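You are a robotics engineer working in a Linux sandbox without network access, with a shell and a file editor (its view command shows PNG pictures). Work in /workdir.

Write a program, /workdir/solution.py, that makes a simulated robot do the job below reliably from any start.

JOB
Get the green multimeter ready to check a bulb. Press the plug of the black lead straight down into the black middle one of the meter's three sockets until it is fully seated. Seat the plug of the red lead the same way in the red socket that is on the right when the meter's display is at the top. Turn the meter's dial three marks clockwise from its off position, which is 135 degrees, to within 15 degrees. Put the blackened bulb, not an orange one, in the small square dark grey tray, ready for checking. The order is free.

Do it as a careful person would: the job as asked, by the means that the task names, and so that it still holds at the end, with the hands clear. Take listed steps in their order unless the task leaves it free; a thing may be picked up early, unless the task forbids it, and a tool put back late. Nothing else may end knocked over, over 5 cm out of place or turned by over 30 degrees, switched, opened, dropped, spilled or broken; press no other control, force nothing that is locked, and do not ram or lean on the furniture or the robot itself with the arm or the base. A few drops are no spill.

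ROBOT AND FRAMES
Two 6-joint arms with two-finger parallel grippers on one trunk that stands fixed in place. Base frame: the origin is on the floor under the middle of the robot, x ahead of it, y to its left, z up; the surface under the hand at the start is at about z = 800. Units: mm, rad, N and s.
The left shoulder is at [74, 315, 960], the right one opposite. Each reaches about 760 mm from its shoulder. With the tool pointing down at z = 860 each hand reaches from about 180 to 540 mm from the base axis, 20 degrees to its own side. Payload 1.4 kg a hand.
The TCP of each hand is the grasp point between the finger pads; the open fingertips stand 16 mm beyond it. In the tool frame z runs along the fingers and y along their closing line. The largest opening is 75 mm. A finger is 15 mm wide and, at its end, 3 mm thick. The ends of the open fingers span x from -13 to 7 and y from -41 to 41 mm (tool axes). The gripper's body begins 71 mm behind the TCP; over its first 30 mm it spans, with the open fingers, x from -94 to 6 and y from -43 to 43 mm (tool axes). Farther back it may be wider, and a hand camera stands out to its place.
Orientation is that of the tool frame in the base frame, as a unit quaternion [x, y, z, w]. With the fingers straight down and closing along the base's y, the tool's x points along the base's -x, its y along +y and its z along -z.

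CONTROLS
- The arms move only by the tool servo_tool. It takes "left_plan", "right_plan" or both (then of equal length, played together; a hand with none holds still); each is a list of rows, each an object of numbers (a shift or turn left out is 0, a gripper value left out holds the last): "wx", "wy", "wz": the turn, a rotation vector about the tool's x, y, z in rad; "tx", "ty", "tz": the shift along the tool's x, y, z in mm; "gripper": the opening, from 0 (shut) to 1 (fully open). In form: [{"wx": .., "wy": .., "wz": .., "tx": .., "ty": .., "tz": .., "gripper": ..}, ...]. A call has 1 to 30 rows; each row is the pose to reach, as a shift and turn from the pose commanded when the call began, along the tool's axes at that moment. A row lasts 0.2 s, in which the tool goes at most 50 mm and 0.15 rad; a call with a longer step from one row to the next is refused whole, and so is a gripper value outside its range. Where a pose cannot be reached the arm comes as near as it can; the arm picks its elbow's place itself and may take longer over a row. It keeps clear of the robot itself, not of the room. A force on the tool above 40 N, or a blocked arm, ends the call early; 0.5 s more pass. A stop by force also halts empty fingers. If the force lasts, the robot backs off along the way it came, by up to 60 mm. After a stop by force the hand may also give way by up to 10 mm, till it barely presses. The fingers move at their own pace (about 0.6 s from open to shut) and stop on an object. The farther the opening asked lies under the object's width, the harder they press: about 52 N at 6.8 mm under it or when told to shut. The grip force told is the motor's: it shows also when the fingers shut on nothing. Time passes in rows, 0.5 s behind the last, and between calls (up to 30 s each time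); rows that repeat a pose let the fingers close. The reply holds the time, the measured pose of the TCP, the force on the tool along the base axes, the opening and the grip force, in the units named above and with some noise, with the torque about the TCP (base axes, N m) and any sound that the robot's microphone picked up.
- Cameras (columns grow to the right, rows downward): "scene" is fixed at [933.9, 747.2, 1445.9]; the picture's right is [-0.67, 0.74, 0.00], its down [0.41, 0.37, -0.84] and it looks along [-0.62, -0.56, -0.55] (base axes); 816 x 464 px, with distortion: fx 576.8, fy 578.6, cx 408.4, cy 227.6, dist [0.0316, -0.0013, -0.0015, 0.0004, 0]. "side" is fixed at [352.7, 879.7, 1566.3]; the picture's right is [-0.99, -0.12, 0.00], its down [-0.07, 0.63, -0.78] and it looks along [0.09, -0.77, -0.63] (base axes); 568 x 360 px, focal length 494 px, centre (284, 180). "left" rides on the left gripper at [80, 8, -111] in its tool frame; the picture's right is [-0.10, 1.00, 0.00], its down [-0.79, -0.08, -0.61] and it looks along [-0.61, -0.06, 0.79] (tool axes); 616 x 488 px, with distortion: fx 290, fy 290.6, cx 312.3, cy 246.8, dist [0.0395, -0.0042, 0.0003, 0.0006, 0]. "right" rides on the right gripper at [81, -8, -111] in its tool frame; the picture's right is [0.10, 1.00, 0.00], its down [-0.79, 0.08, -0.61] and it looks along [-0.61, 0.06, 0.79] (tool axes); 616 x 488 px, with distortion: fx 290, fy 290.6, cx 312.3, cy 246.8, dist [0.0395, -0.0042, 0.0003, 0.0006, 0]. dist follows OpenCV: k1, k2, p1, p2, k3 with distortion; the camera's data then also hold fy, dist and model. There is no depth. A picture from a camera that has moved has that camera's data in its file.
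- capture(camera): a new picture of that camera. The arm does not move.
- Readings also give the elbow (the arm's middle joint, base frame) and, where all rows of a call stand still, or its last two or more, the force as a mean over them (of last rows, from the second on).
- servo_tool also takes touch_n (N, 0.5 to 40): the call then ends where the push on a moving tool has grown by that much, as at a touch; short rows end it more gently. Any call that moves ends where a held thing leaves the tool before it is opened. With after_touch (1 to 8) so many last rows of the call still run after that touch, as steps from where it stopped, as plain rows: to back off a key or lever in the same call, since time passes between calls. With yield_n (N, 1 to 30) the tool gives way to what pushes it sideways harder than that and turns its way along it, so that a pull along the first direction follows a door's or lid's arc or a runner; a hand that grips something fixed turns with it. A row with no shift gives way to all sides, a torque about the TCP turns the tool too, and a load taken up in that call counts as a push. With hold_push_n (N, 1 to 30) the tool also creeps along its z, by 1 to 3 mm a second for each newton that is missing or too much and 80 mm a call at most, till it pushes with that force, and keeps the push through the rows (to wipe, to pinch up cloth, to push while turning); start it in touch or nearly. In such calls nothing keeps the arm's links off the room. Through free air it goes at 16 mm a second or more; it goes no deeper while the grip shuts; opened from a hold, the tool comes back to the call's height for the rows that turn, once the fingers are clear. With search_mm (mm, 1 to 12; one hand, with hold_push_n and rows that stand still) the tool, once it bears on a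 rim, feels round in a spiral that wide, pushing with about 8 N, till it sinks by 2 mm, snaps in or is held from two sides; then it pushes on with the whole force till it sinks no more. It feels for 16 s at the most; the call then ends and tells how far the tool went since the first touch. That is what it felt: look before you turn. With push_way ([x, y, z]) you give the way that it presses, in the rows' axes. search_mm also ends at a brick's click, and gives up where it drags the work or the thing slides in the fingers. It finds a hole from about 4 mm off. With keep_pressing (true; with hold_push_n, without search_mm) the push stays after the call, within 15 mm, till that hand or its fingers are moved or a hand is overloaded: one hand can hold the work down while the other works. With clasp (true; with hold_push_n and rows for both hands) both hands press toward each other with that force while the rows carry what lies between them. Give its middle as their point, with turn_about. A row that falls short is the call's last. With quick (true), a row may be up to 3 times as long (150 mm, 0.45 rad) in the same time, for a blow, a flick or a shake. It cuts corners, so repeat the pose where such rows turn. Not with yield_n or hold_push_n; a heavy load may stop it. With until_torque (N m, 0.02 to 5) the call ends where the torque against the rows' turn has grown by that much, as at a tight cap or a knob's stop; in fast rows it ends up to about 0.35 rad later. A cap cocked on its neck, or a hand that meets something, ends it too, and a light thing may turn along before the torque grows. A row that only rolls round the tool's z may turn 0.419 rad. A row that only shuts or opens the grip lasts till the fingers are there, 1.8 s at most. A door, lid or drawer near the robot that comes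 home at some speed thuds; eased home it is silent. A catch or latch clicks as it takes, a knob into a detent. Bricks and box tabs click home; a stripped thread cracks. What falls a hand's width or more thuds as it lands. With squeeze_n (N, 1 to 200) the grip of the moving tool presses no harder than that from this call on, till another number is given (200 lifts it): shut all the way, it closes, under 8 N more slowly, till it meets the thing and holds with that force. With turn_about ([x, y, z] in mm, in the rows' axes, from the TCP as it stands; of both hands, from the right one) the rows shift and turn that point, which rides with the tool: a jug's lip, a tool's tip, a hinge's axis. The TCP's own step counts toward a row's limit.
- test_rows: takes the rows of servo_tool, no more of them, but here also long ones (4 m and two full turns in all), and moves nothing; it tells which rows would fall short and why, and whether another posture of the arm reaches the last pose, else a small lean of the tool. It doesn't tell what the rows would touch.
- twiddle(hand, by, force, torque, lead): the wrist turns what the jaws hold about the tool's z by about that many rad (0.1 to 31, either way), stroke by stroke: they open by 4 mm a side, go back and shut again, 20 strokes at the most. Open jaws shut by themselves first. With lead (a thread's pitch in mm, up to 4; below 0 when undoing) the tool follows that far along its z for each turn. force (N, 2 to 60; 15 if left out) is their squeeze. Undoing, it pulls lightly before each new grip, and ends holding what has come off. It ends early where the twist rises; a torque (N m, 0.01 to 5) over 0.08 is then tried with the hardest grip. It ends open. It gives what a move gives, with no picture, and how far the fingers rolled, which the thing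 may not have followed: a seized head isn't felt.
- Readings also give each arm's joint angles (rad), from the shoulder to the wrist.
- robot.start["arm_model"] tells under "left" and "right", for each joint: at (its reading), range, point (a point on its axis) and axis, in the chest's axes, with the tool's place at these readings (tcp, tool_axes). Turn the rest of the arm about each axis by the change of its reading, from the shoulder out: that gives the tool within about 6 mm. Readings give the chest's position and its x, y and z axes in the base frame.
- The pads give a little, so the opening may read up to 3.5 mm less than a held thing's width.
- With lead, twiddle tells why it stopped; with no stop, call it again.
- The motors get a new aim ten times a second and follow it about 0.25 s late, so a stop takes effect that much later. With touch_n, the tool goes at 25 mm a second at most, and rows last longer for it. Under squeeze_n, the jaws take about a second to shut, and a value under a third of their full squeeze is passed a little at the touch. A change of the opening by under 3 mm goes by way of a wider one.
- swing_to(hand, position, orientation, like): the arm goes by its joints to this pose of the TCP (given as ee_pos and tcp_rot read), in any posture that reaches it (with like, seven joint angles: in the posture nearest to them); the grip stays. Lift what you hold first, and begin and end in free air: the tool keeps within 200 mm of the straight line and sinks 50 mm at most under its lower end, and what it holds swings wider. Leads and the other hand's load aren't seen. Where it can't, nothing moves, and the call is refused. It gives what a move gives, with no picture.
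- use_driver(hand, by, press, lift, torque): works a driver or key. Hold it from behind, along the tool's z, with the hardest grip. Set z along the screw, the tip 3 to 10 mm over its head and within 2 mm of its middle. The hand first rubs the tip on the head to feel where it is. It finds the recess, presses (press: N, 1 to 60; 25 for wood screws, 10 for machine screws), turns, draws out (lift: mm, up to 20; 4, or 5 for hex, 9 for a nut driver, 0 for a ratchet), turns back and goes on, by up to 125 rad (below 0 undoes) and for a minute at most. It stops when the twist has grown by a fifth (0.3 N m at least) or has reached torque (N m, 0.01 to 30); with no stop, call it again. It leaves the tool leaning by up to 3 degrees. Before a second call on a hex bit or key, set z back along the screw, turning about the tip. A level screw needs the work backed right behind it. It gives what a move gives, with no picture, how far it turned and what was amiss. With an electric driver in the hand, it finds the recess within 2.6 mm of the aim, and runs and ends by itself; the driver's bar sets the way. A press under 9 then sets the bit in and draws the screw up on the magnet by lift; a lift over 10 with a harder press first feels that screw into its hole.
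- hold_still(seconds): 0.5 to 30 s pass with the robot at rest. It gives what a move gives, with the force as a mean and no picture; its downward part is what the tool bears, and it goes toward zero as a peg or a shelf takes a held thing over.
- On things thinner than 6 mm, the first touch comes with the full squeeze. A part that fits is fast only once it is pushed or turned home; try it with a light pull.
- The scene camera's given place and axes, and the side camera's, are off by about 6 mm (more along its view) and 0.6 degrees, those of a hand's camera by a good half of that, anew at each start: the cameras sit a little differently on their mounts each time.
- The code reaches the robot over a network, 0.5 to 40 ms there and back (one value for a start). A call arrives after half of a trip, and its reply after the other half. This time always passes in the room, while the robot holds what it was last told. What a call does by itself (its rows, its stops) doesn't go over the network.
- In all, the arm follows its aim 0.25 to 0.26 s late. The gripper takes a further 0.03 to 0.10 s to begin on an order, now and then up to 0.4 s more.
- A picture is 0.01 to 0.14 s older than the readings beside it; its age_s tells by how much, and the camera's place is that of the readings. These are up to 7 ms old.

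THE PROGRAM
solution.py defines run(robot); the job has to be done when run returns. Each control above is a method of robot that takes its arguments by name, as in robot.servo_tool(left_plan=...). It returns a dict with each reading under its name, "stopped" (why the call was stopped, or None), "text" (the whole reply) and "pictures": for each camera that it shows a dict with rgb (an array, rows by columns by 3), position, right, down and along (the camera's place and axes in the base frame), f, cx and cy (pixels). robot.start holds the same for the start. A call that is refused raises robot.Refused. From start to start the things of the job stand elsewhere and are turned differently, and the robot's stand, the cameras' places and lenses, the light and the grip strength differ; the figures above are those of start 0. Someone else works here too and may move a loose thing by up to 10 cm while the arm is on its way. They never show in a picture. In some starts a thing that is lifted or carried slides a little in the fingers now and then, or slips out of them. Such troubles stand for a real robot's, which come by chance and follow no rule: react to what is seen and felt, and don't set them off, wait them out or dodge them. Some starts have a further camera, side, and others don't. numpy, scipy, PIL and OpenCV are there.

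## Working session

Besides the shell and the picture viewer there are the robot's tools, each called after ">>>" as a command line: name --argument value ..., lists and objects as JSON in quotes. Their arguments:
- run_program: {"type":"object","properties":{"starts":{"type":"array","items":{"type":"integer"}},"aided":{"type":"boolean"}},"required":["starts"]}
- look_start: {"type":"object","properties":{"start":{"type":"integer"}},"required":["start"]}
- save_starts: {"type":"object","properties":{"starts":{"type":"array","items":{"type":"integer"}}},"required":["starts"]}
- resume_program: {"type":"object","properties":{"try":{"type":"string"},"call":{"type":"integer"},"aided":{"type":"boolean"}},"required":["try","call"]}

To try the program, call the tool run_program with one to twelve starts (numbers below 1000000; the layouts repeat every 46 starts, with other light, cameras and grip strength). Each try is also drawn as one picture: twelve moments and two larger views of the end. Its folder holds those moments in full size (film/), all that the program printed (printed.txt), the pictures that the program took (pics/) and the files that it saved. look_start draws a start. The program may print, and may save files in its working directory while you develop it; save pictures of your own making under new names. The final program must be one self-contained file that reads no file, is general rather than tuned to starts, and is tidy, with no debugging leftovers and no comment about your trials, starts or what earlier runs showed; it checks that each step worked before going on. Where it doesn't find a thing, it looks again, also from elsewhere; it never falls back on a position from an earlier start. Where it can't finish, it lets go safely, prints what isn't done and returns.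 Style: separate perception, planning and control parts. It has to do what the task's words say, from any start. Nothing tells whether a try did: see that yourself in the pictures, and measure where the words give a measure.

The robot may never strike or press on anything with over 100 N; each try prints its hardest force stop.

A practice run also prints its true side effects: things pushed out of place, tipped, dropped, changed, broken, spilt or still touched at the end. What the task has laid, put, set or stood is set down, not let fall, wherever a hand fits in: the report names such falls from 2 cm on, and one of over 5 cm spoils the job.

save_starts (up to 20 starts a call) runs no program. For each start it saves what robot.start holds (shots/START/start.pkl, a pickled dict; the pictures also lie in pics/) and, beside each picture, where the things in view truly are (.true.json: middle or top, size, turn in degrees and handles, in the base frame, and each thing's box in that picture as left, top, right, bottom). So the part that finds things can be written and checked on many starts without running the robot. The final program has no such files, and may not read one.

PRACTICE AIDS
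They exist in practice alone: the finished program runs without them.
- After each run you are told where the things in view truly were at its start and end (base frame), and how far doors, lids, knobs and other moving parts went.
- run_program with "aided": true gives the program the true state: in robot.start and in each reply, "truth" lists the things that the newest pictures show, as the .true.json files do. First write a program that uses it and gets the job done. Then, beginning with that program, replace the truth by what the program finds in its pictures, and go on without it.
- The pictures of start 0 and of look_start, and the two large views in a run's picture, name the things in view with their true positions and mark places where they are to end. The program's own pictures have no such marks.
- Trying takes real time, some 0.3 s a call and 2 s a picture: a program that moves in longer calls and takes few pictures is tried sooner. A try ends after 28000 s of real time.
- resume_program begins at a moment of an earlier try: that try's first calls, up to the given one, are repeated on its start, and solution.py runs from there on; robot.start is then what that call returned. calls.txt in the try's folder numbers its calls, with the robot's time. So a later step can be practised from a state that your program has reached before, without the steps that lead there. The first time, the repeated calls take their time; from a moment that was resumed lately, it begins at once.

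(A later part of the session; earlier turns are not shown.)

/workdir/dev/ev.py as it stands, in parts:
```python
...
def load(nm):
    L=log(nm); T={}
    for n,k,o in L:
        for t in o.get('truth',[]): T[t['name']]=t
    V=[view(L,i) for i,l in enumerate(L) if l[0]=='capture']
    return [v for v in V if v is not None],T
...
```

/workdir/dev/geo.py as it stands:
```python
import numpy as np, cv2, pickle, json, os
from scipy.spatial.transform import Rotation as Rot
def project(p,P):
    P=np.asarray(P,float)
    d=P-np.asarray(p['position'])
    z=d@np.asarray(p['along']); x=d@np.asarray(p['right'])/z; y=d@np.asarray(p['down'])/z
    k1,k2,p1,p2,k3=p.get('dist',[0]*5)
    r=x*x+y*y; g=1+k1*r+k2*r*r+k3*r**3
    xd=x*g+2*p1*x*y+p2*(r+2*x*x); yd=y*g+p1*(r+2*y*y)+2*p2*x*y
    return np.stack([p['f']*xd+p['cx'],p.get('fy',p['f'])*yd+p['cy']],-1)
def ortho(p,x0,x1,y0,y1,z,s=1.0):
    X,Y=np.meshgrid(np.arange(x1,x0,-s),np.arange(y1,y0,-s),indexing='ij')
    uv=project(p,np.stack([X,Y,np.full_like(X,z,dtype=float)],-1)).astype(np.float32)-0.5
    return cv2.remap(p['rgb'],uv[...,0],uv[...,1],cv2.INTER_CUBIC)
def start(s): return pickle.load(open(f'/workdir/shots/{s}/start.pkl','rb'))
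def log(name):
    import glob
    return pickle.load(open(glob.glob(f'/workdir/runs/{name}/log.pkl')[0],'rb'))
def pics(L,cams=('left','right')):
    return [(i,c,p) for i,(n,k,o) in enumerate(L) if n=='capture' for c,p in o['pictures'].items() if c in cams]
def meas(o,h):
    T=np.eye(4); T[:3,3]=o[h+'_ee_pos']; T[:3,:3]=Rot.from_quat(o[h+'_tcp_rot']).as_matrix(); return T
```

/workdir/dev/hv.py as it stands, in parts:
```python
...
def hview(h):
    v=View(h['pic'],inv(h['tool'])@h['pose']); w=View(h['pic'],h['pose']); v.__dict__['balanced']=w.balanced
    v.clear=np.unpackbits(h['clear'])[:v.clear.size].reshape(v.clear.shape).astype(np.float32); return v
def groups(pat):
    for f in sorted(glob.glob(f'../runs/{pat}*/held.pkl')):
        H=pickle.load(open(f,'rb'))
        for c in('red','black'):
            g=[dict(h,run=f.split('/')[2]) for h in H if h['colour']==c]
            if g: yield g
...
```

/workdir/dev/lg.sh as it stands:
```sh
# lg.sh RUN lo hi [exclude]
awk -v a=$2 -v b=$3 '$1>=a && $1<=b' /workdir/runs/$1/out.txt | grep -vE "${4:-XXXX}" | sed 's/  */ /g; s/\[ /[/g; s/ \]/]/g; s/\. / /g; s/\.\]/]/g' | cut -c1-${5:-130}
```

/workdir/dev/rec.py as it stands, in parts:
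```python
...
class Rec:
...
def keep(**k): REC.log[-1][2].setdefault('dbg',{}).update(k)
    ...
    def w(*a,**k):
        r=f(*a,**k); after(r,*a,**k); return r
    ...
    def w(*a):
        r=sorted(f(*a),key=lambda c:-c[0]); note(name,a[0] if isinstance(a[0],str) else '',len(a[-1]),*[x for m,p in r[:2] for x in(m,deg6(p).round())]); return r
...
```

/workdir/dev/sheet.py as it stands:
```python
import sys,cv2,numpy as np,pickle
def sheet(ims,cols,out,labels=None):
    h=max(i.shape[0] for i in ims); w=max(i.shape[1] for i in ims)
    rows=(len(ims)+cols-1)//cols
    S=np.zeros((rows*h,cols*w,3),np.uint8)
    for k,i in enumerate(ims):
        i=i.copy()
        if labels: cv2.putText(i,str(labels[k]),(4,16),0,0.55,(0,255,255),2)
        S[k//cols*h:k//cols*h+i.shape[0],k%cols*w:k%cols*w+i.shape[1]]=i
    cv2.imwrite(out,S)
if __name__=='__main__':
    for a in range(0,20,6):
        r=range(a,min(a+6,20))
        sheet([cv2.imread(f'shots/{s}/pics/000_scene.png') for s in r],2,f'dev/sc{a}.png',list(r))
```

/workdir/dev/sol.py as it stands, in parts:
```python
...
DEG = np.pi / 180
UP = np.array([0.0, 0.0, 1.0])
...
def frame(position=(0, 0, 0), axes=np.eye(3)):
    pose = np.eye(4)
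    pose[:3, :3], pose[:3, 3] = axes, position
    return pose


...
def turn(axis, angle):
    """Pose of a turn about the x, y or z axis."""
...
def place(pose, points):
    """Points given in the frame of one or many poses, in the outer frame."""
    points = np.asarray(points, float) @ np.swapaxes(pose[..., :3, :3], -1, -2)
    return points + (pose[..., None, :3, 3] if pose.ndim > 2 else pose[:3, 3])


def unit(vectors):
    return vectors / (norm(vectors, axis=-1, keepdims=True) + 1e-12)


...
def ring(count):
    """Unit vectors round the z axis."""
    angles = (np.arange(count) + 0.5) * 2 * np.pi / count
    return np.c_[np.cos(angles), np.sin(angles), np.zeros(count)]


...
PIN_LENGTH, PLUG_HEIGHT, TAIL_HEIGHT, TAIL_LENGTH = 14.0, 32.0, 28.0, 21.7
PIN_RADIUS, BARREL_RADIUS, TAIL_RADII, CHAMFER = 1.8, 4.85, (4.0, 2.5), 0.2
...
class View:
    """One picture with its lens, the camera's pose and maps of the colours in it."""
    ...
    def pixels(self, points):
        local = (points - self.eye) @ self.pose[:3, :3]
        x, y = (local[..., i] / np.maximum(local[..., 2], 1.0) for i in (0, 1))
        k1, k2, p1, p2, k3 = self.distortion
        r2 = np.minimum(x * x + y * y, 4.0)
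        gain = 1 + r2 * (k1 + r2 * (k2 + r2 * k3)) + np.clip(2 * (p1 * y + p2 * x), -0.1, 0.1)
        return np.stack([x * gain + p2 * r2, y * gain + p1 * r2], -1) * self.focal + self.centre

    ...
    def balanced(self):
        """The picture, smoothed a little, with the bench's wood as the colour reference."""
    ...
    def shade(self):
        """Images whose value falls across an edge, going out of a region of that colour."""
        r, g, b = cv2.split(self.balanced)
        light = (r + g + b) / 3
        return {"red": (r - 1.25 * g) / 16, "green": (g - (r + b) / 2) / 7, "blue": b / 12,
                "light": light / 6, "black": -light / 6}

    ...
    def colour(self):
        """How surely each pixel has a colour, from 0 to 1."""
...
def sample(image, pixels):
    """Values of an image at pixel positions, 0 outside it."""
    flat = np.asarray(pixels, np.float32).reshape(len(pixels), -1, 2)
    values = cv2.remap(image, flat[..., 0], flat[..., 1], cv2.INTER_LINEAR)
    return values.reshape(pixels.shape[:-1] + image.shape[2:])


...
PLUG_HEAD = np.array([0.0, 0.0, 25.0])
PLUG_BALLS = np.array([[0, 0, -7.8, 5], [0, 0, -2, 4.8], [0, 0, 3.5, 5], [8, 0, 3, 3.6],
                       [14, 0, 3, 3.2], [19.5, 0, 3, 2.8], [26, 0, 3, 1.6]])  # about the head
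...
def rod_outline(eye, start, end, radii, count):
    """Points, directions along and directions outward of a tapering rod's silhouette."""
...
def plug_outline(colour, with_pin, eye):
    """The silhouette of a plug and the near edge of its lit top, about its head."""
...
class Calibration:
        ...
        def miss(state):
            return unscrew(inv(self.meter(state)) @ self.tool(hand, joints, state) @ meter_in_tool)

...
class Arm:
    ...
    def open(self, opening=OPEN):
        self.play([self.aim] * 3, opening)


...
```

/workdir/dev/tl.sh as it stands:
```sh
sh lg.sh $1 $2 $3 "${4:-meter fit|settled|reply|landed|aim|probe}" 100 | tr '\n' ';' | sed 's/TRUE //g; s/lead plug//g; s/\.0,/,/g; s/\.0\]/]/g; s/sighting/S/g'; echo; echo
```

View /workdir/dev/a.png

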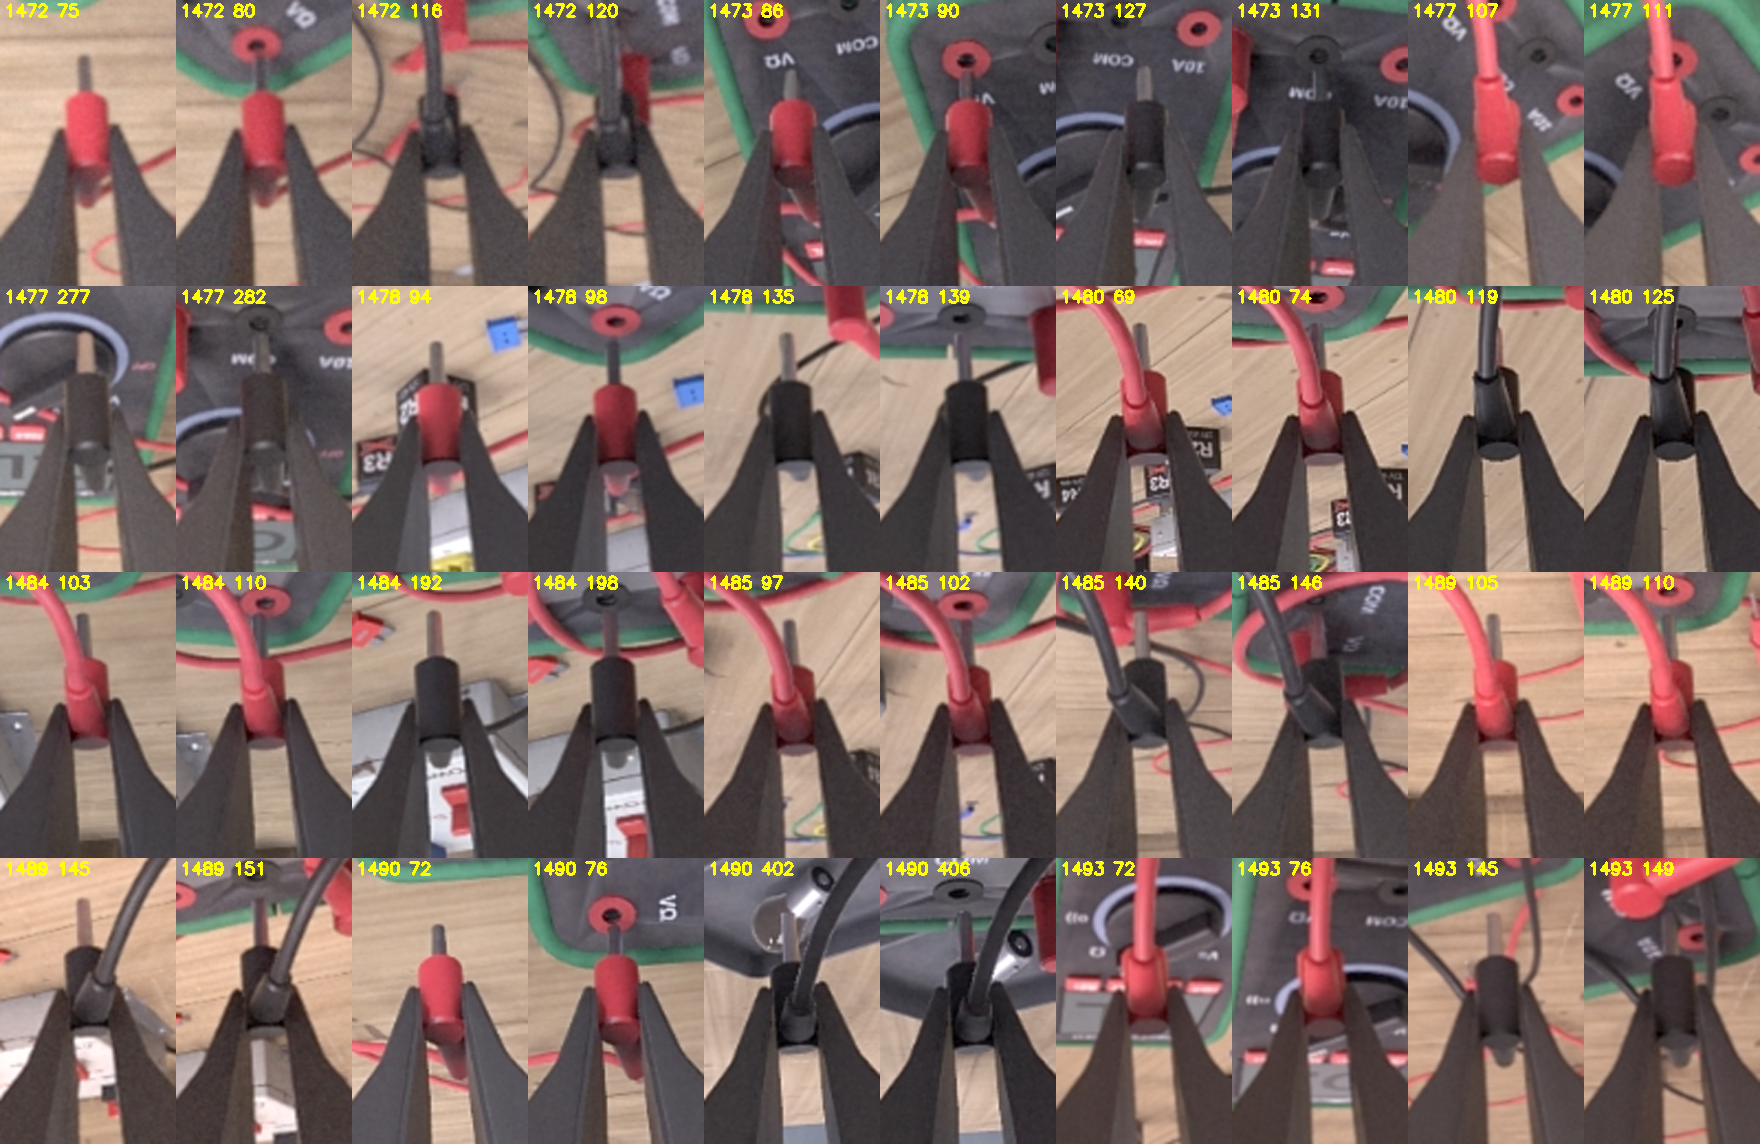

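```bash
cd /workdir/dev; sh tl.sh 035_start1490 50 70 "probe|follow"; sh tl.sh 035_start1490 250 276 "probe"; sh tl.sh 035_start1489 74 92 "probe|spot"; python - <<'EOF'
from geo import *
from sheet import sheet
L=log('035_start1490'); M=log('035_start1489')
ims=[list(X[i][2]['pictures'].values())[0]['rgb'][...,::-1] for X,i in((L,273),(L,275),(L,297),(M,80),(M,82),(M,84))]
sheet(ims,3,'a.png',['273','275','297','80','82','84'])
EOF
```

```text
50 meter fit 169 0.93 [0.7 1.3 0 -0 0.1 0.7];50 dial 136;50 STEP seat_plug red;52 meter fit 168 0.91 [-0 0 -0.4 -0.2 0.3 0];53 spot_plug red 1 0.93 [534 167 800 -2 -1 96] 0.9 [533 166 797 -3 -2 96];54 indicator bulb [708, 333, 811] -95.0 81;55 meter fit 187 0.92 [-0.6 -0.3 -0.4 0.2 -0.1 -0];57 meter fit 49 0.96 [-0.3 1.1 0.6 -0.5 0.2 -0.6];57 spot_plug red 2 0.93 [548 161 801 -2 -3 95] 0.93 [548 161 801 -2 -3 95];57 spot_plug black 2 0.77 [717 260 835 -174 -39 4] 0.68 [663 232 803 -9 -51 164];57 plug grasp lean 17 skew -10 trail 0 tail 95;59 meter fit 98 0.89 [-1.6 -0.4 0.1 0.2 0.4 0.2];60 settled [0.4 0.3 1.5];61 meter fit 79 0.82 [0.8 -0.4 1 -0.3 -0.2 -0.2];64 settled [-0.5 0.6 0.2];65 meter fit 68 0.82 [-0.3 1.1 -0.5 0.3 0 0];66 grip left 8.9 51.4;68 meter fit 68 0.82 [-0.1 -1.1 0.2 -0.1 -0 -0.1];68 S 0.68 [-0.4 0.1 -0.4 0.1 -0.8 0.3];69 red  [481, 185, 953] -177.0 7;70 red  [458, 32, 954] 95.0 1;

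254 landed [1.9 -0.8 0.2];255 red  [472, 20, 854] 99.0 9;256 meter fit 157 0.91 [-0.4 0.7 -0.3 0.2 0.2 -0];256 pressed [0.8 -0 -3.2];258 SETBACK the red plug did not find its socket;259 red  [470, 22, 915] 99.0 9;260 red  [503, 166, 925] -177.0 12;261 red  [503, 176, 836] -176.0 10;264 settled [-36 9.3 9.7];265 red  [512, 174, 817] -176.0 10;265 reply left hand out of reach, approached as far as the arm can: row 11 (row 11: joint 4, 6 at it;266 red  [522, 174, 817] -163.0 39;267 red  [503, 185, 816] 171.0 4;269 STEP seat_plug red;271 meter fit 164 0.91 [-3.2 -1.9 -0.9 -0.3 0.3 0.6];273 meter fit 170 0.89 [0.7 2.6 -1.5 0.3 -0.5 0.5];275 meter fit 33 0.92 [-3.3 -0.1 -0.8 0.6 -0.2 -0.4];275 spot_plug red 2 0.67 [639 95 802 -27 46 -17] 0.65 [521 179 841 137 106 8];

75 meter fit 163 0.94 [-0.2 0.1 -0 -0.2 -0.1 0];78 meter fit 125 0.89 [2.8 4.5 0.3 -0.3 0.4 0.3];80 meter fit none;80 plug grasp lean 37 skew 0 trail -180 tail -144;82 meter fit none;82 follow red 0.91 36 0.92 [-2.2 5.3 7.9 0.6 0.5 0.5];83 settled [1.3 0.9 1.6];84 meter fit none;84 follow red -0.0 0 0.0 [-0 0 0 0 0 -0];84 SETBACK the red plug is no longer where it was;89 meter fit 162 0.93 [-0.7 -2.4 0.7 -0.1 0.2 0.1];91 meter fit 50 0.93 [1.3 5.4 0.9 1 -0.7 0.2];91 plug grasp lean 37 skew 0 trail -180 tail -144;
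```

View /workdir/dev/a.png

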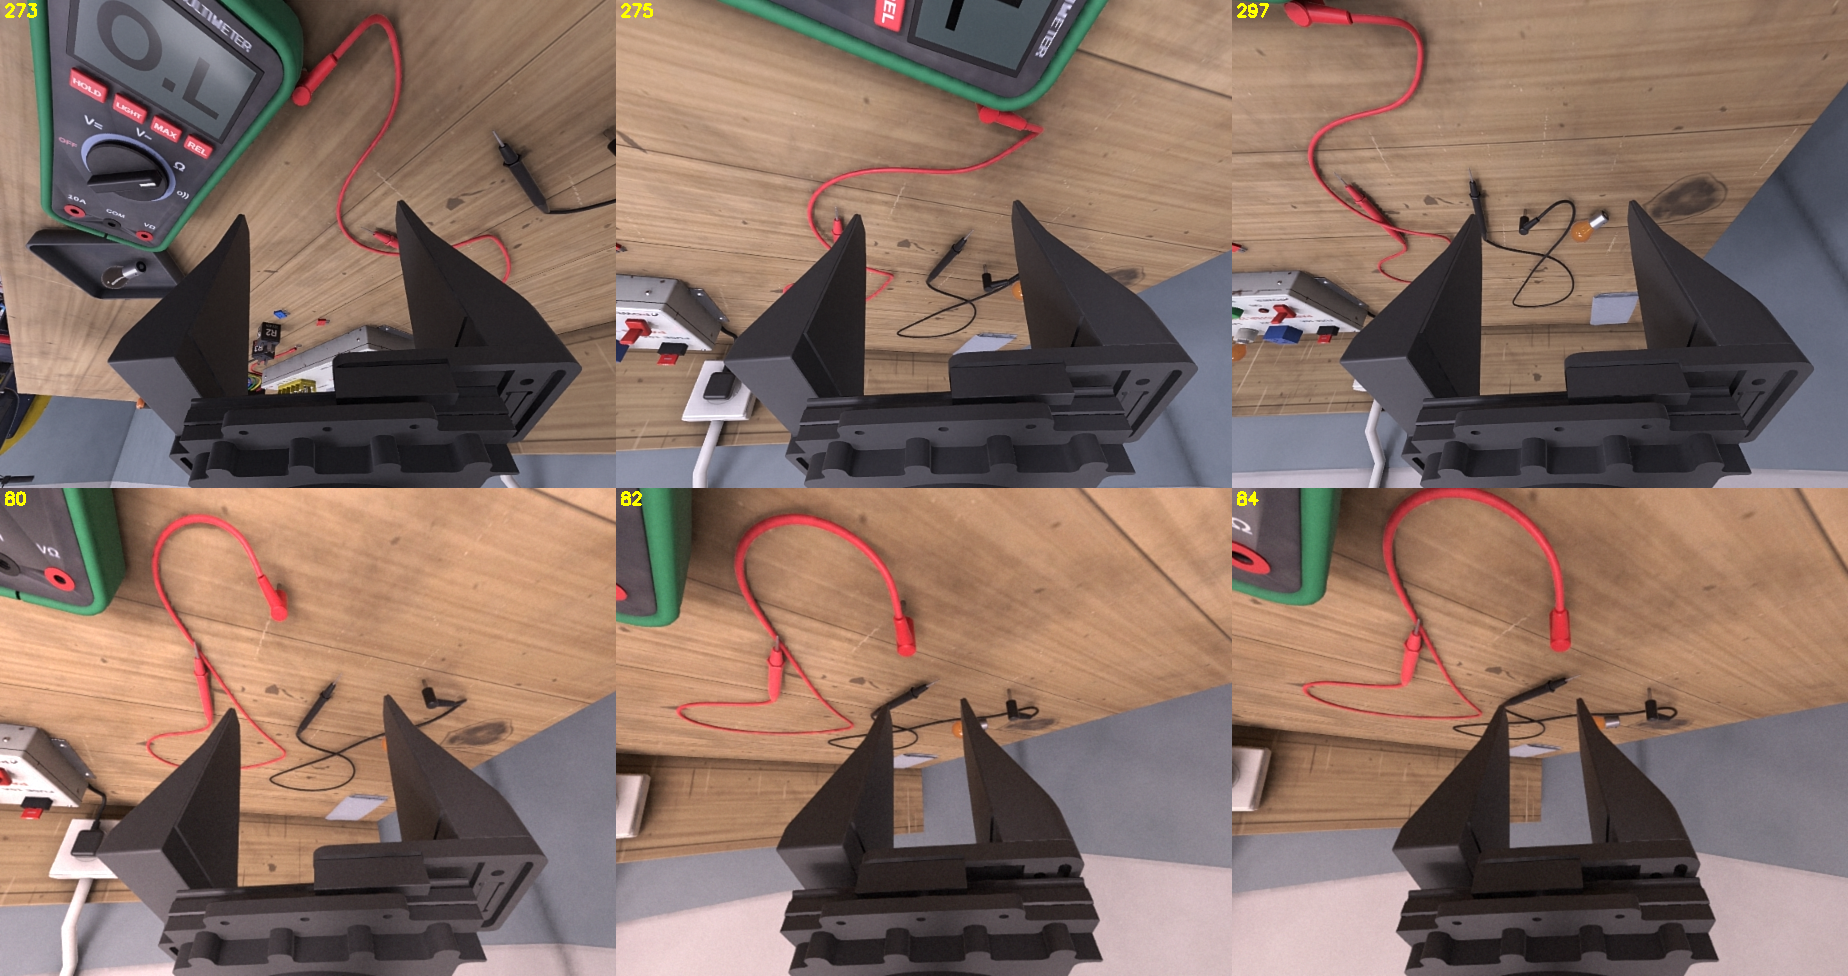

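```bash
cd /workdir/dev; cat > hd.py <<'EOF'
# compact data set of in-hand views
from hv import *
import os
D=pickle.load(open('hd.pkl','rb')) if os.path.exists('hd.pkl') else []
have={g[0]['run'] for g in D}
for g in groups(sys.argv[1]):
    if g[0]['run'] in have: continue
    out=[]
    for h in g[:7]:
        if norm(h['held']-g[0]['held'])>1e-6 and (len(out)>1): break
        v=hview(h); x0,y0=210,130; s=np.s_[y0:y0+190,x0:x0+170]
        pic={k:h['pic'][k] for k in('f','fy','dist','cx','cy') if k in h['pic']}; pic['cx']-=x0; pic['cy']-=y0; pic['rgb']=v.rgb[s].copy()
        gain=v.balanced[s].mean((0,1))/pic['rgb'].mean((0,1))
        tilt=[t['tilt'] for t in h['truth'] if h['colour'] in t['name']]
        out.append(dict(run=h['run'],i=h['i'],colour=h['colour'],pic=pic,gain=gain,pose=v.pose,clear=v.clear[s]>0,held=g[0]['held'],tool=h['tool'],tilt=tilt))
    D.append(out)
pickle.dump(D,open('hd.pkl','wb')); print(len(D),sum(map(len,D)))
EOF
python hd.py 035; cat > he.py <<'EOF'
from sol import *
import pickle,sys,time
from multiprocessing import Pool
np.set_printoptions(suppress=True,precision=1,linewidth=200)
D=pickle.load(open('hd.pkl','rb'))
def vw(h):
    v=View(h['pic'],h['pose']); v.clear=h['clear'].astype(np.float32)
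    v.__dict__['balanced']=cv2.GaussianBlur(v.rgb.astype(np.float32),(0,0),0.7)*h['gain'].astype(np.float32); return v
PITCH=np.arange(-40,41,5); SHIFT=np.arange(-14,14.1,0.4); YAW=np.arange(-24,25,6); SIDE_=(-.5,-.25,0,.25,.5)
def terms(v,colour,held):
    """per pitch,yaw,side,shift: raw falls"""
    head=held@frame(PLUG_HEAD); across=unit(np.cross([0,1,0],head[:3,3]-v.eye)); R=np.zeros((len(PITCH),len(YAW),len(SIDE_),len(SHIFT),8))
    moves=(SHIFT[None,:,None]*across+np.array(SIDE_)[:,None,None]*[0,1,0]).reshape(-1,1,3)
    for a,p in enumerate(PITCH):
      for b,y in enumerate(YAW):
        P=head@turn('y',p*DEG)@turn('z',y*DEG); eye=place(inv(P),v.eye)
        o=plug_outline(colour,False,eye); n0=len(o.points)
        pin=rod_outline(eye,-PLUG_HEAD,(PIN_LENGTH-4)*UP-PLUG_HEAD,(PIN_RADIUS,)*2,6); keep=pin[0][:,2]<-15.01
        pts,along,outw=(np.vstack([u,w[keep]]) for u,w in zip(o[:3],pin))
        start=v.pixels(place(P,pts)); al,ou=(v.pixels(place(P,pts+0.2*w))-start for w in(along,outw))
        n=unit(al[:,::-1]*[1,-1]); n*=np.sign((n*ou).sum(1,keepdims=True))
        px=v.pixels(place(P,pts)+moves); clear=sample(v.clear,px)>.99
        f=lambda im,m:sample(im,px[:,m]-n[m])-sample(im,px[:,m]+n[m])
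        sh=np.r_[o.shade,['pin']*keep.sum()]; tail=np.hypot(pts[:,0],pts[:,1])>5.2
        out=[]
        for m in((sh==colour)&~tail,(sh==colour)&tail): out.append(((np.clip(f(v.shade[colour],m),-1,3)/3-.3)*clear[:,m]).sum(1))
        m=sh=='light'; out.append(((np.clip(f(v.shade['light'],m),-1,2)/2-.3)*clear[:,m]).sum(1))
        for m in((sh=='pin')&(pts[:,2]>-24.99),(sh=='pin')&(pts[:,2]<=-24.99)): out.append(((np.clip(norm(f(v.balanced,m),axis=-1)/30,0,1)-.5)*clear[:,m]).sum(1))
        side=unit(np.cross(eye,[0,1,0])); plane=np.array([side,unit(np.cross(eye,side))])
        inner=(PLUG_BALLS[:6,None,:3]+(PLUG_BALLS[:6,3,None,None]-1.2)*(ring(10)[:,:2]@plane)).reshape(-1,3)
        q=v.pixels(place(P,inner)+moves); miss=(1-sample(v.colour[colour],q))*sample(v.clear,q)
        out+= [-miss[:,:30].sum(1),-miss[:,30:].sum(1),clear[:,:n0].sum(1)]
        R[a,b]=np.array(out).T.reshape(len(SIDE_),len(SHIFT),-1)
    return R.astype(np.float16)
def one(g): return [terms(vw(h),h['colour'],h['held']) for h in g]
if __name__=='__main__':
    t=time.time(); R=Pool().map(one,D); pickle.dump(R,open('/tmp/he.pkl','wb')); print(time.time()-t)
EOF
python he.py; cat > hf.py <<'EOF'
from he import *
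R=pickle.load(open('/tmp/he.pkl','rb'))
W=np.array(eval(sys.argv[1]) if len(sys.argv)>1 else [1,1,1,1,1,1,1,0])
for g,r in zip(D,R):
    tw=place(inv(g[0]['held']),g[0]['pose'][:3,3])[0]>0; s=''
    for h,t in zip(g,r):
        S=(t.astype(float)@W).max((1,2)); a,b=np.unravel_index(S.argmax(),S.shape); z=S[7:10,32:39].max()
        s+=f' | {PITCH[a]:3d} {SHIFT[b]:5.1f} {S.max():3.0f} {S.max()-z:2.0f}'
    print(g[0]['run'][-4:],g[0]['colour'][0],'T' if tw else 'a',g[1]['tilt'],s)
EOF
python hf.py
```

```text
20 92multiprocessing.pool.RemoteTraceback: 
"""
Traceback (most recent call last):
  File "/workdir/dev/he.py", line 35, in one
    def one(g): return [terms(vw(h),h['colour'],h['held']) for h in g]
                        ~~~~~^^^^^^^^^^^^^^^^^^^^^^^^^^^^^
  File "/workdir/dev/he.py", line 27, in terms
    m=sh=='light'; out.append(((np.clip(f(v.shade['light'],m),-1,2)/2-.3)*clear[:,m]).sum(1))
                                        ~^^^^^^^^^^^^^^^^^^^^
  File "/workdir/dev/he.py", line 23, in <lambda>
    f=lambda im,m:sample(im,px[:,m]-n[m])-sample(im,px[:,m]+n[m])
                  ~~~~~~^^^^^^^^^^^^^^^^^
  File "/workdir/dev/sol.py", line 332, in sample
    values = cv2.remap(image, flat[..., 0], flat[..., 1], cv2.INTER_LINEAR)
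cv2.error: OpenCV(4.12.0) /io/opencv/modules/imgproc/src/imgwarp.cpp:1703: error: (-215:Assertion failed) !_map1.empty() in function 'remap'

"""

The above exception was the direct cause of the following exception:

Traceback (most recent call last):
  File "/workdir/dev/he.py", line 37, in <module>
    t=time.time(); R=Pool().map(one,D); pickle.dump(R,open('/tmp/he.pkl','wb')); print(time.time()-t)
                     ~~~~~~~~~~^^^^^^^
cv2.error: OpenCV(4.12.0) /io/opencv/modules/imgproc/src/imgwarp.cpp:1703: error: (-215:Assertion failed) !_map1.empty() in function 'remap'

Traceback (most recent call last):
  File "/workdir/dev/hf.py", line 2, in <module>
    R=pickle.load(open('/tmp/he.pkl','rb'))
                  ~~~~^^^^^^^^^^^^^^^^^^^^
FileNotFoundError: [Errno 2] No such file or directory: '/tmp/he.pkl'
```

```bash
cd /workdir/dev; sed -i 's/f=lambda im,m:sample(im,px\[:,m\]-n\[m\])-sample(im,px\[:,m\]+n\[m\])/f=lambda im,m:(sample(im,px-n)-sample(im,px+n))[:,m]/' he.py; python he.py; python hf.py
```

```text
78.17613959312439
1472 r a [2]  | -25   3.6   6  1 |   0   0.4  18  0 | -20   2.8  14  4 | -40   6.0  14  5
1472 b T [0]  |  -5  -0.4  18  0 |   0   0.0  20  0 |  -5  -0.4   7  0 |  20   0.0   8  1
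1473 r a [4]  |   0  -0.4  12  0 |  -5   0.8  15  0 | -40   6.0  15  5 | -40   5.6  14  5
1473 b a [5]  |   0   0.0  22  0 |   0   0.0  16  0 |   0  -0.4   3  0 | -10   0.8   6  0 | -20   3.2   6  0
1477 r T [1]  |   0   0.0  11  0 |   0   0.0  14  0 |  -5   0.4  11  0 | -25  -0.4  10  0 |  30   8.0  11  1 |  30   8.0  10  0 |  30   8.0  11  1
1477 b a [1]  |  -5   1.2  30  0 |   0   0.4  21  0 |  -5   1.2  18  0 | -15   1.6   6  0
1478 r a []  | -20   0.4   8  1 | -10   0.0  12  0 | -20   0.8  12  2 | -25   1.2  11  2
1478 b a [4]  |  -5   0.4  21  0 |   0   0.0  23  0 |   0   0.0  20  0 | -20   0.8  17  1 | -40   5.2  17  1
1480 r T [1]  |   5   0.4   7  0 |  10   1.6  11  0 |  10   0.4  10  1 |  10   0.8   7  1 |  10   1.2   9  0
1480 b T [0]  |  10   0.4  19  0 |  10   0.4  21  1 |  15   0.4  21  2 |  -5  -0.4  16  0
1484 r T [5]  |   0   0.0   9  0 |   0   0.0  15  0 |   0   0.0  15  0 | -35   1.2   8  0 |  30   3.2   8  1
1484 b a [3]  |  -5   0.8  27  0 |  -5   0.8  28  0 |  -5   0.8  27  0 |   0   0.4  18  0
1485 r T []  |   5   0.4  12  0 |   5   0.4  11  0 |   0   0.0   9  0 |   5   0.4   7  0
1485 b T [2]  |   0  -0.4  22  0 |   5   0.4  22  0 |   0   0.0  13  0 |  15   0.4   9  1 |  10   0.8  11  1
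1489 r T [1]  |   5   0.8  10  0 |   5   0.4  14  0 |   5   0.4  14  0 |  25   1.6  11  2
1489 b T [1]  |   5  -0.4  23  0 |   5   0.0  24  0 |   5   0.0  23  0 |  20   1.6  19  3 |  15  -0.4  19  1
1490 r a [1]  |   0   0.8  13  0 |   0   1.2  19  0 |  -5   2.0  15  0 |  15   0.0  17  2
1490 b T [2]  |   5   0.0  21  0 |   5   0.0  15  0 |   5   0.0  17  0 |   5   0.0  15  0 |   5   0.0  15  0
1493 r T [2]  |  25   2.8  11  3 |  30   3.2  14  1 |  30   2.8  14  2 |  20   2.0  13  2 |  20   2.8  13  3
1493 b a [1]  |  -5   0.8  25  0 |  -5   0.8  26  0 |   0  -0.4  21  0 |   0   0.0  17  0 |   0   0.0  15  0
```

```bash
cd /workdir/dev; cat > hg.py <<'EOF'
from he import *
from scipy.optimize import minimize
from scipy.special import logsumexp
R=pickle.load(open('/tmp/he.pkl','rb'))
for c in('red','black'):
  for tw in(0,1):
    T=[t for g,r in zip(D,R) if g[0]['colour']==c and (place(inv(g[0]['held']),g[0]['pose'][:3,3])[0]>0)==tw for t in r]
    W=np.r_[np.ones(7),0]; X=[t[7:10,:,:,32:39].reshape(-1,8).astype(float) for t in T]
    print(c,tw,np.mean([x[(x@W).argmax()] for x in X],0))
  T=[t[:,:,::2].astype(np.float32) for g,r in zip(D,R) if g[0]['colour']==c for t in r[:4]]
  def loss(w):
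    L=0;G=0
    for t in T:
        for sg,x in((1,t.reshape(-1,8)),(-1,t[7:10,:,:,32:39].reshape(-1,8))):
            s=x@w.astype(np.float32); l=logsumexp(s); L+=sg*l; G=G+sg*(np.exp(s-l)@x)
    return L+.5*w@w,G+w
  r=minimize(loss,np.r_[np.ones(7),0]*.5,jac=True,method='L-BFGS-B',options=dict(maxiter=25)); print(r.x.round(2).tolist(),r.fun/len(T))
EOF
python hg.py
```

```text
red 0 [ 8.1 -0.3  0.   3.9  2.2 -1.  -1.2 17.5]
red 1 [ 5.2  0.9  0.1  4.3  1.7 -1.8 -0.1 23.7]
[1.27, 1.52, 0.34, 1.01, 0.76, -0.14, 0.5, -0.24] 1.2145834398017208
black 0 [ 9.2  4.6  0.   3.7  1.4 -0.  -0.2 25.2]
black 1 [11.4  1.1  0.   3.6  0.9 -0.  -0.  23.3]
[1.49, 1.19, 0.8, 0.91, 0.71, 0.47, 1.41, -0.17] 0.6117709875581407
```

```bash
cd /workdir/dev; cat > hh.py <<'EOF'
from he import *
R=pickle.load(open('/tmp/he.pkl','rb'))
def sim(W,margin,sp):
  for c in('red','black'):
   for tw in(0,1):
    E=[];F=[]
    for g,r in zip(D,R):
        if g[0]['colour']!=c or (place(inv(g[0]['held']),g[0]['pose'][:3,3])[0]>0)!=tw: continue
        Ss=[(t.astype(np.float32)@np.float32(W)).max((1,2)) for t in r]
        for p0,s0 in [(0,0)]+list(product((-20,-10,0,10,20),(-6,-3,0,3,6))):
            p,s=p0,s0; gains=[]
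            for S in Ss[bool(p0 or s0):]:
                Q=S-((PITCH[:,None]-p)/sp)**2-abs(SHIFT-s)/4
                z=S[PITCH==p][0][abs(SHIFT-s)<1.3].max(); gains.append(Q.max()-z)
                if gains[-1]>margin: a,b=np.unravel_index(Q.argmax(),Q.shape); p,s=PITCH[a],SHIFT[b]
            if p0==s0==0: F.append(max(gains))
            elif abs(p0)==20: E.append((abs(p),abs(s)))
    E=np.array(E); print(' ',c,tw,'null gain max %.1f'%max(F),'pitch err<=5,10',(E[:,0]<=5).mean().round(2),(E[:,0]<=10).mean().round(2),'shift',np.percentile(E[:,1],[50,90,100]))
for a in sys.argv[1:]: print(a); sim(*eval(a))
EOF
python hh.py "[1,1,.6,.8,.8,.3,.6,-.15],3,15" "[1,1,1,1,1,.5,.5,-.15],3,15" "[1,1,1,1,1,.5,.5,-.15],2.5,12" "[1,1,1,1,1,0,0,-.15],3,15"
```

```text
[1,1,.6,.8,.8,.3,.6,-.15],3,15
  red 0 null gain max 2.0 pitch err<=5,10 0.62 0.72 shift [1.2 3.  6. ]
  red 1 null gain max 3.4 pitch err<=5,10 0.62 0.85 shift [0.4 1.6 6. ]
  black 0 null gain max 1.6 pitch err<=5,10 0.96 0.96 shift [0.  0.8 3. ]
  black 1 null gain max 2.2 pitch err<=5,10 0.56 0.88 shift [0.4 0.4 0.4]
[1,1,1,1,1,.5,.5,-.15],3,15
  red 0 null gain max 2.6 pitch err<=5,10 0.7 0.8 shift [1.2 1.6 3. ]
  red 1 null gain max 3.8 pitch err<=5,10 0.57 0.8 shift [0.4 2.1 6. ]
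  black 0 null gain max 1.6 pitch err<=5,10 1.0 1.0 shift [0.4 0.8 0.8]
  black 1 null gain max 2.5 pitch err<=5,10 0.68 0.86 shift [0.4 0.4 0.4]
[1,1,1,1,1,.5,.5,-.15],2.5,12
  red 0 null gain max 2.5 pitch err<=5,10 0.55 0.8 shift [1.2 2.4 3. ]
  red 1 null gain max 3.5 pitch err<=5,10 0.48 0.68 shift [0.4 2.8 6. ]
  black 0 null gain max 1.6 pitch err<=5,10 0.98 0.98 shift [0.4 0.8 0.8]
  black 1 null gain max 2.1 pitch err<=5,10 0.42 0.86 shift [0.4 0.4 0.4]
[1,1,1,1,1,0,0,-.15],3,15
  red 0 null gain max 2.8 pitch err<=5,10 0.8 0.82 shift [0.8 1.6 3. ]
  red 1 null gain max 2.7 pitch err<=5,10 0.53 0.73 shift [0.4 3.  6. ]
  black 0 null gain max 1.9 pitch err<=5,10 1.0 1.0 shift [0.4 0.8 0.8]
  black 1 null gain max 4.3 pitch err<=5,10 0.54 0.68 shift [0.4 1.6 3. ]
```

```bash
cd /workdir/dev; ls; wc -l src/*.py; cat build.sh go.sh
```

```text
a.png
b.png
ba.pkl
ba.py
bl.pkl
bl.py
build.sh
bulbs.pkl
coarse.py
crops.py
e.py
e1.py
ed.py
ev.py
fba.py
feas.py
fin.py
fp.py
geo.py
go.sh
hd.pkl
hd.py
he.py
hf.py
hg.py
hh.py
hv.py
ih.py
ih10.pkl
ih10.py
ih2.py
ih3.py
ih4.py
ih5.py
ih6.pkl
ih6.py
ih7.py
ih8.pkl
ih8.py
ih9.py
k1.py
k2.py
k3.py
k4.py
k5.py
k6.py
k7.py
k7.txt
k8.py
k9.pkl
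k9.py
kin.py
lay.py
lays.pkl
lg.sh
meters.pkl
mk.py
none.py
o.png
pba.py
pd.py
pd.txt
pl.py
pl_new.txt
pl_old.txt
pr.py
pr.txt
pr_new.txt
q1.py
q2.py
q3.py
rec.py
replay.py
sb1.py
sc0.png
sc12.png
sc18.png
sc6.png
sheet.py
show.py
sm.sh
sol.py
src
src_013
src_019
src_021
src_026
src_028
src_031
src_033
src_035
t.py
t1.py
t2.py
t3.py
t3a.txt
t3b.txt
t4.py
t5.py
t6.py
tl.sh
top.py
tr1.pkl
tr1.py
tr2.py
v1.py
v2.py
x1.py
x10.py
x2.py
x3.py
x4.py
x5.py
x6.py
x7.py
x8.py
x9.py
xb.py
xlib.py
  218 src/a_geometry.py
  222 src/b_view.py
  421 src/c_things.py
  111 src/d_calibration.py
  353 src/e_planning.py
  162 src/f_control.py
  504 src/g_job.py
 1991 total
cd /workdir/dev; cat src/*.py > sol.py
cd /workdir/dev; sh build.sh; cat sol.py $1 rec.py > ../solution.py; python -m pyflakes ../solution.py 2>/dev/null | grep -v "imported but" ; python -c "import ast;ast.parse(open('../solution.py').read())"
```

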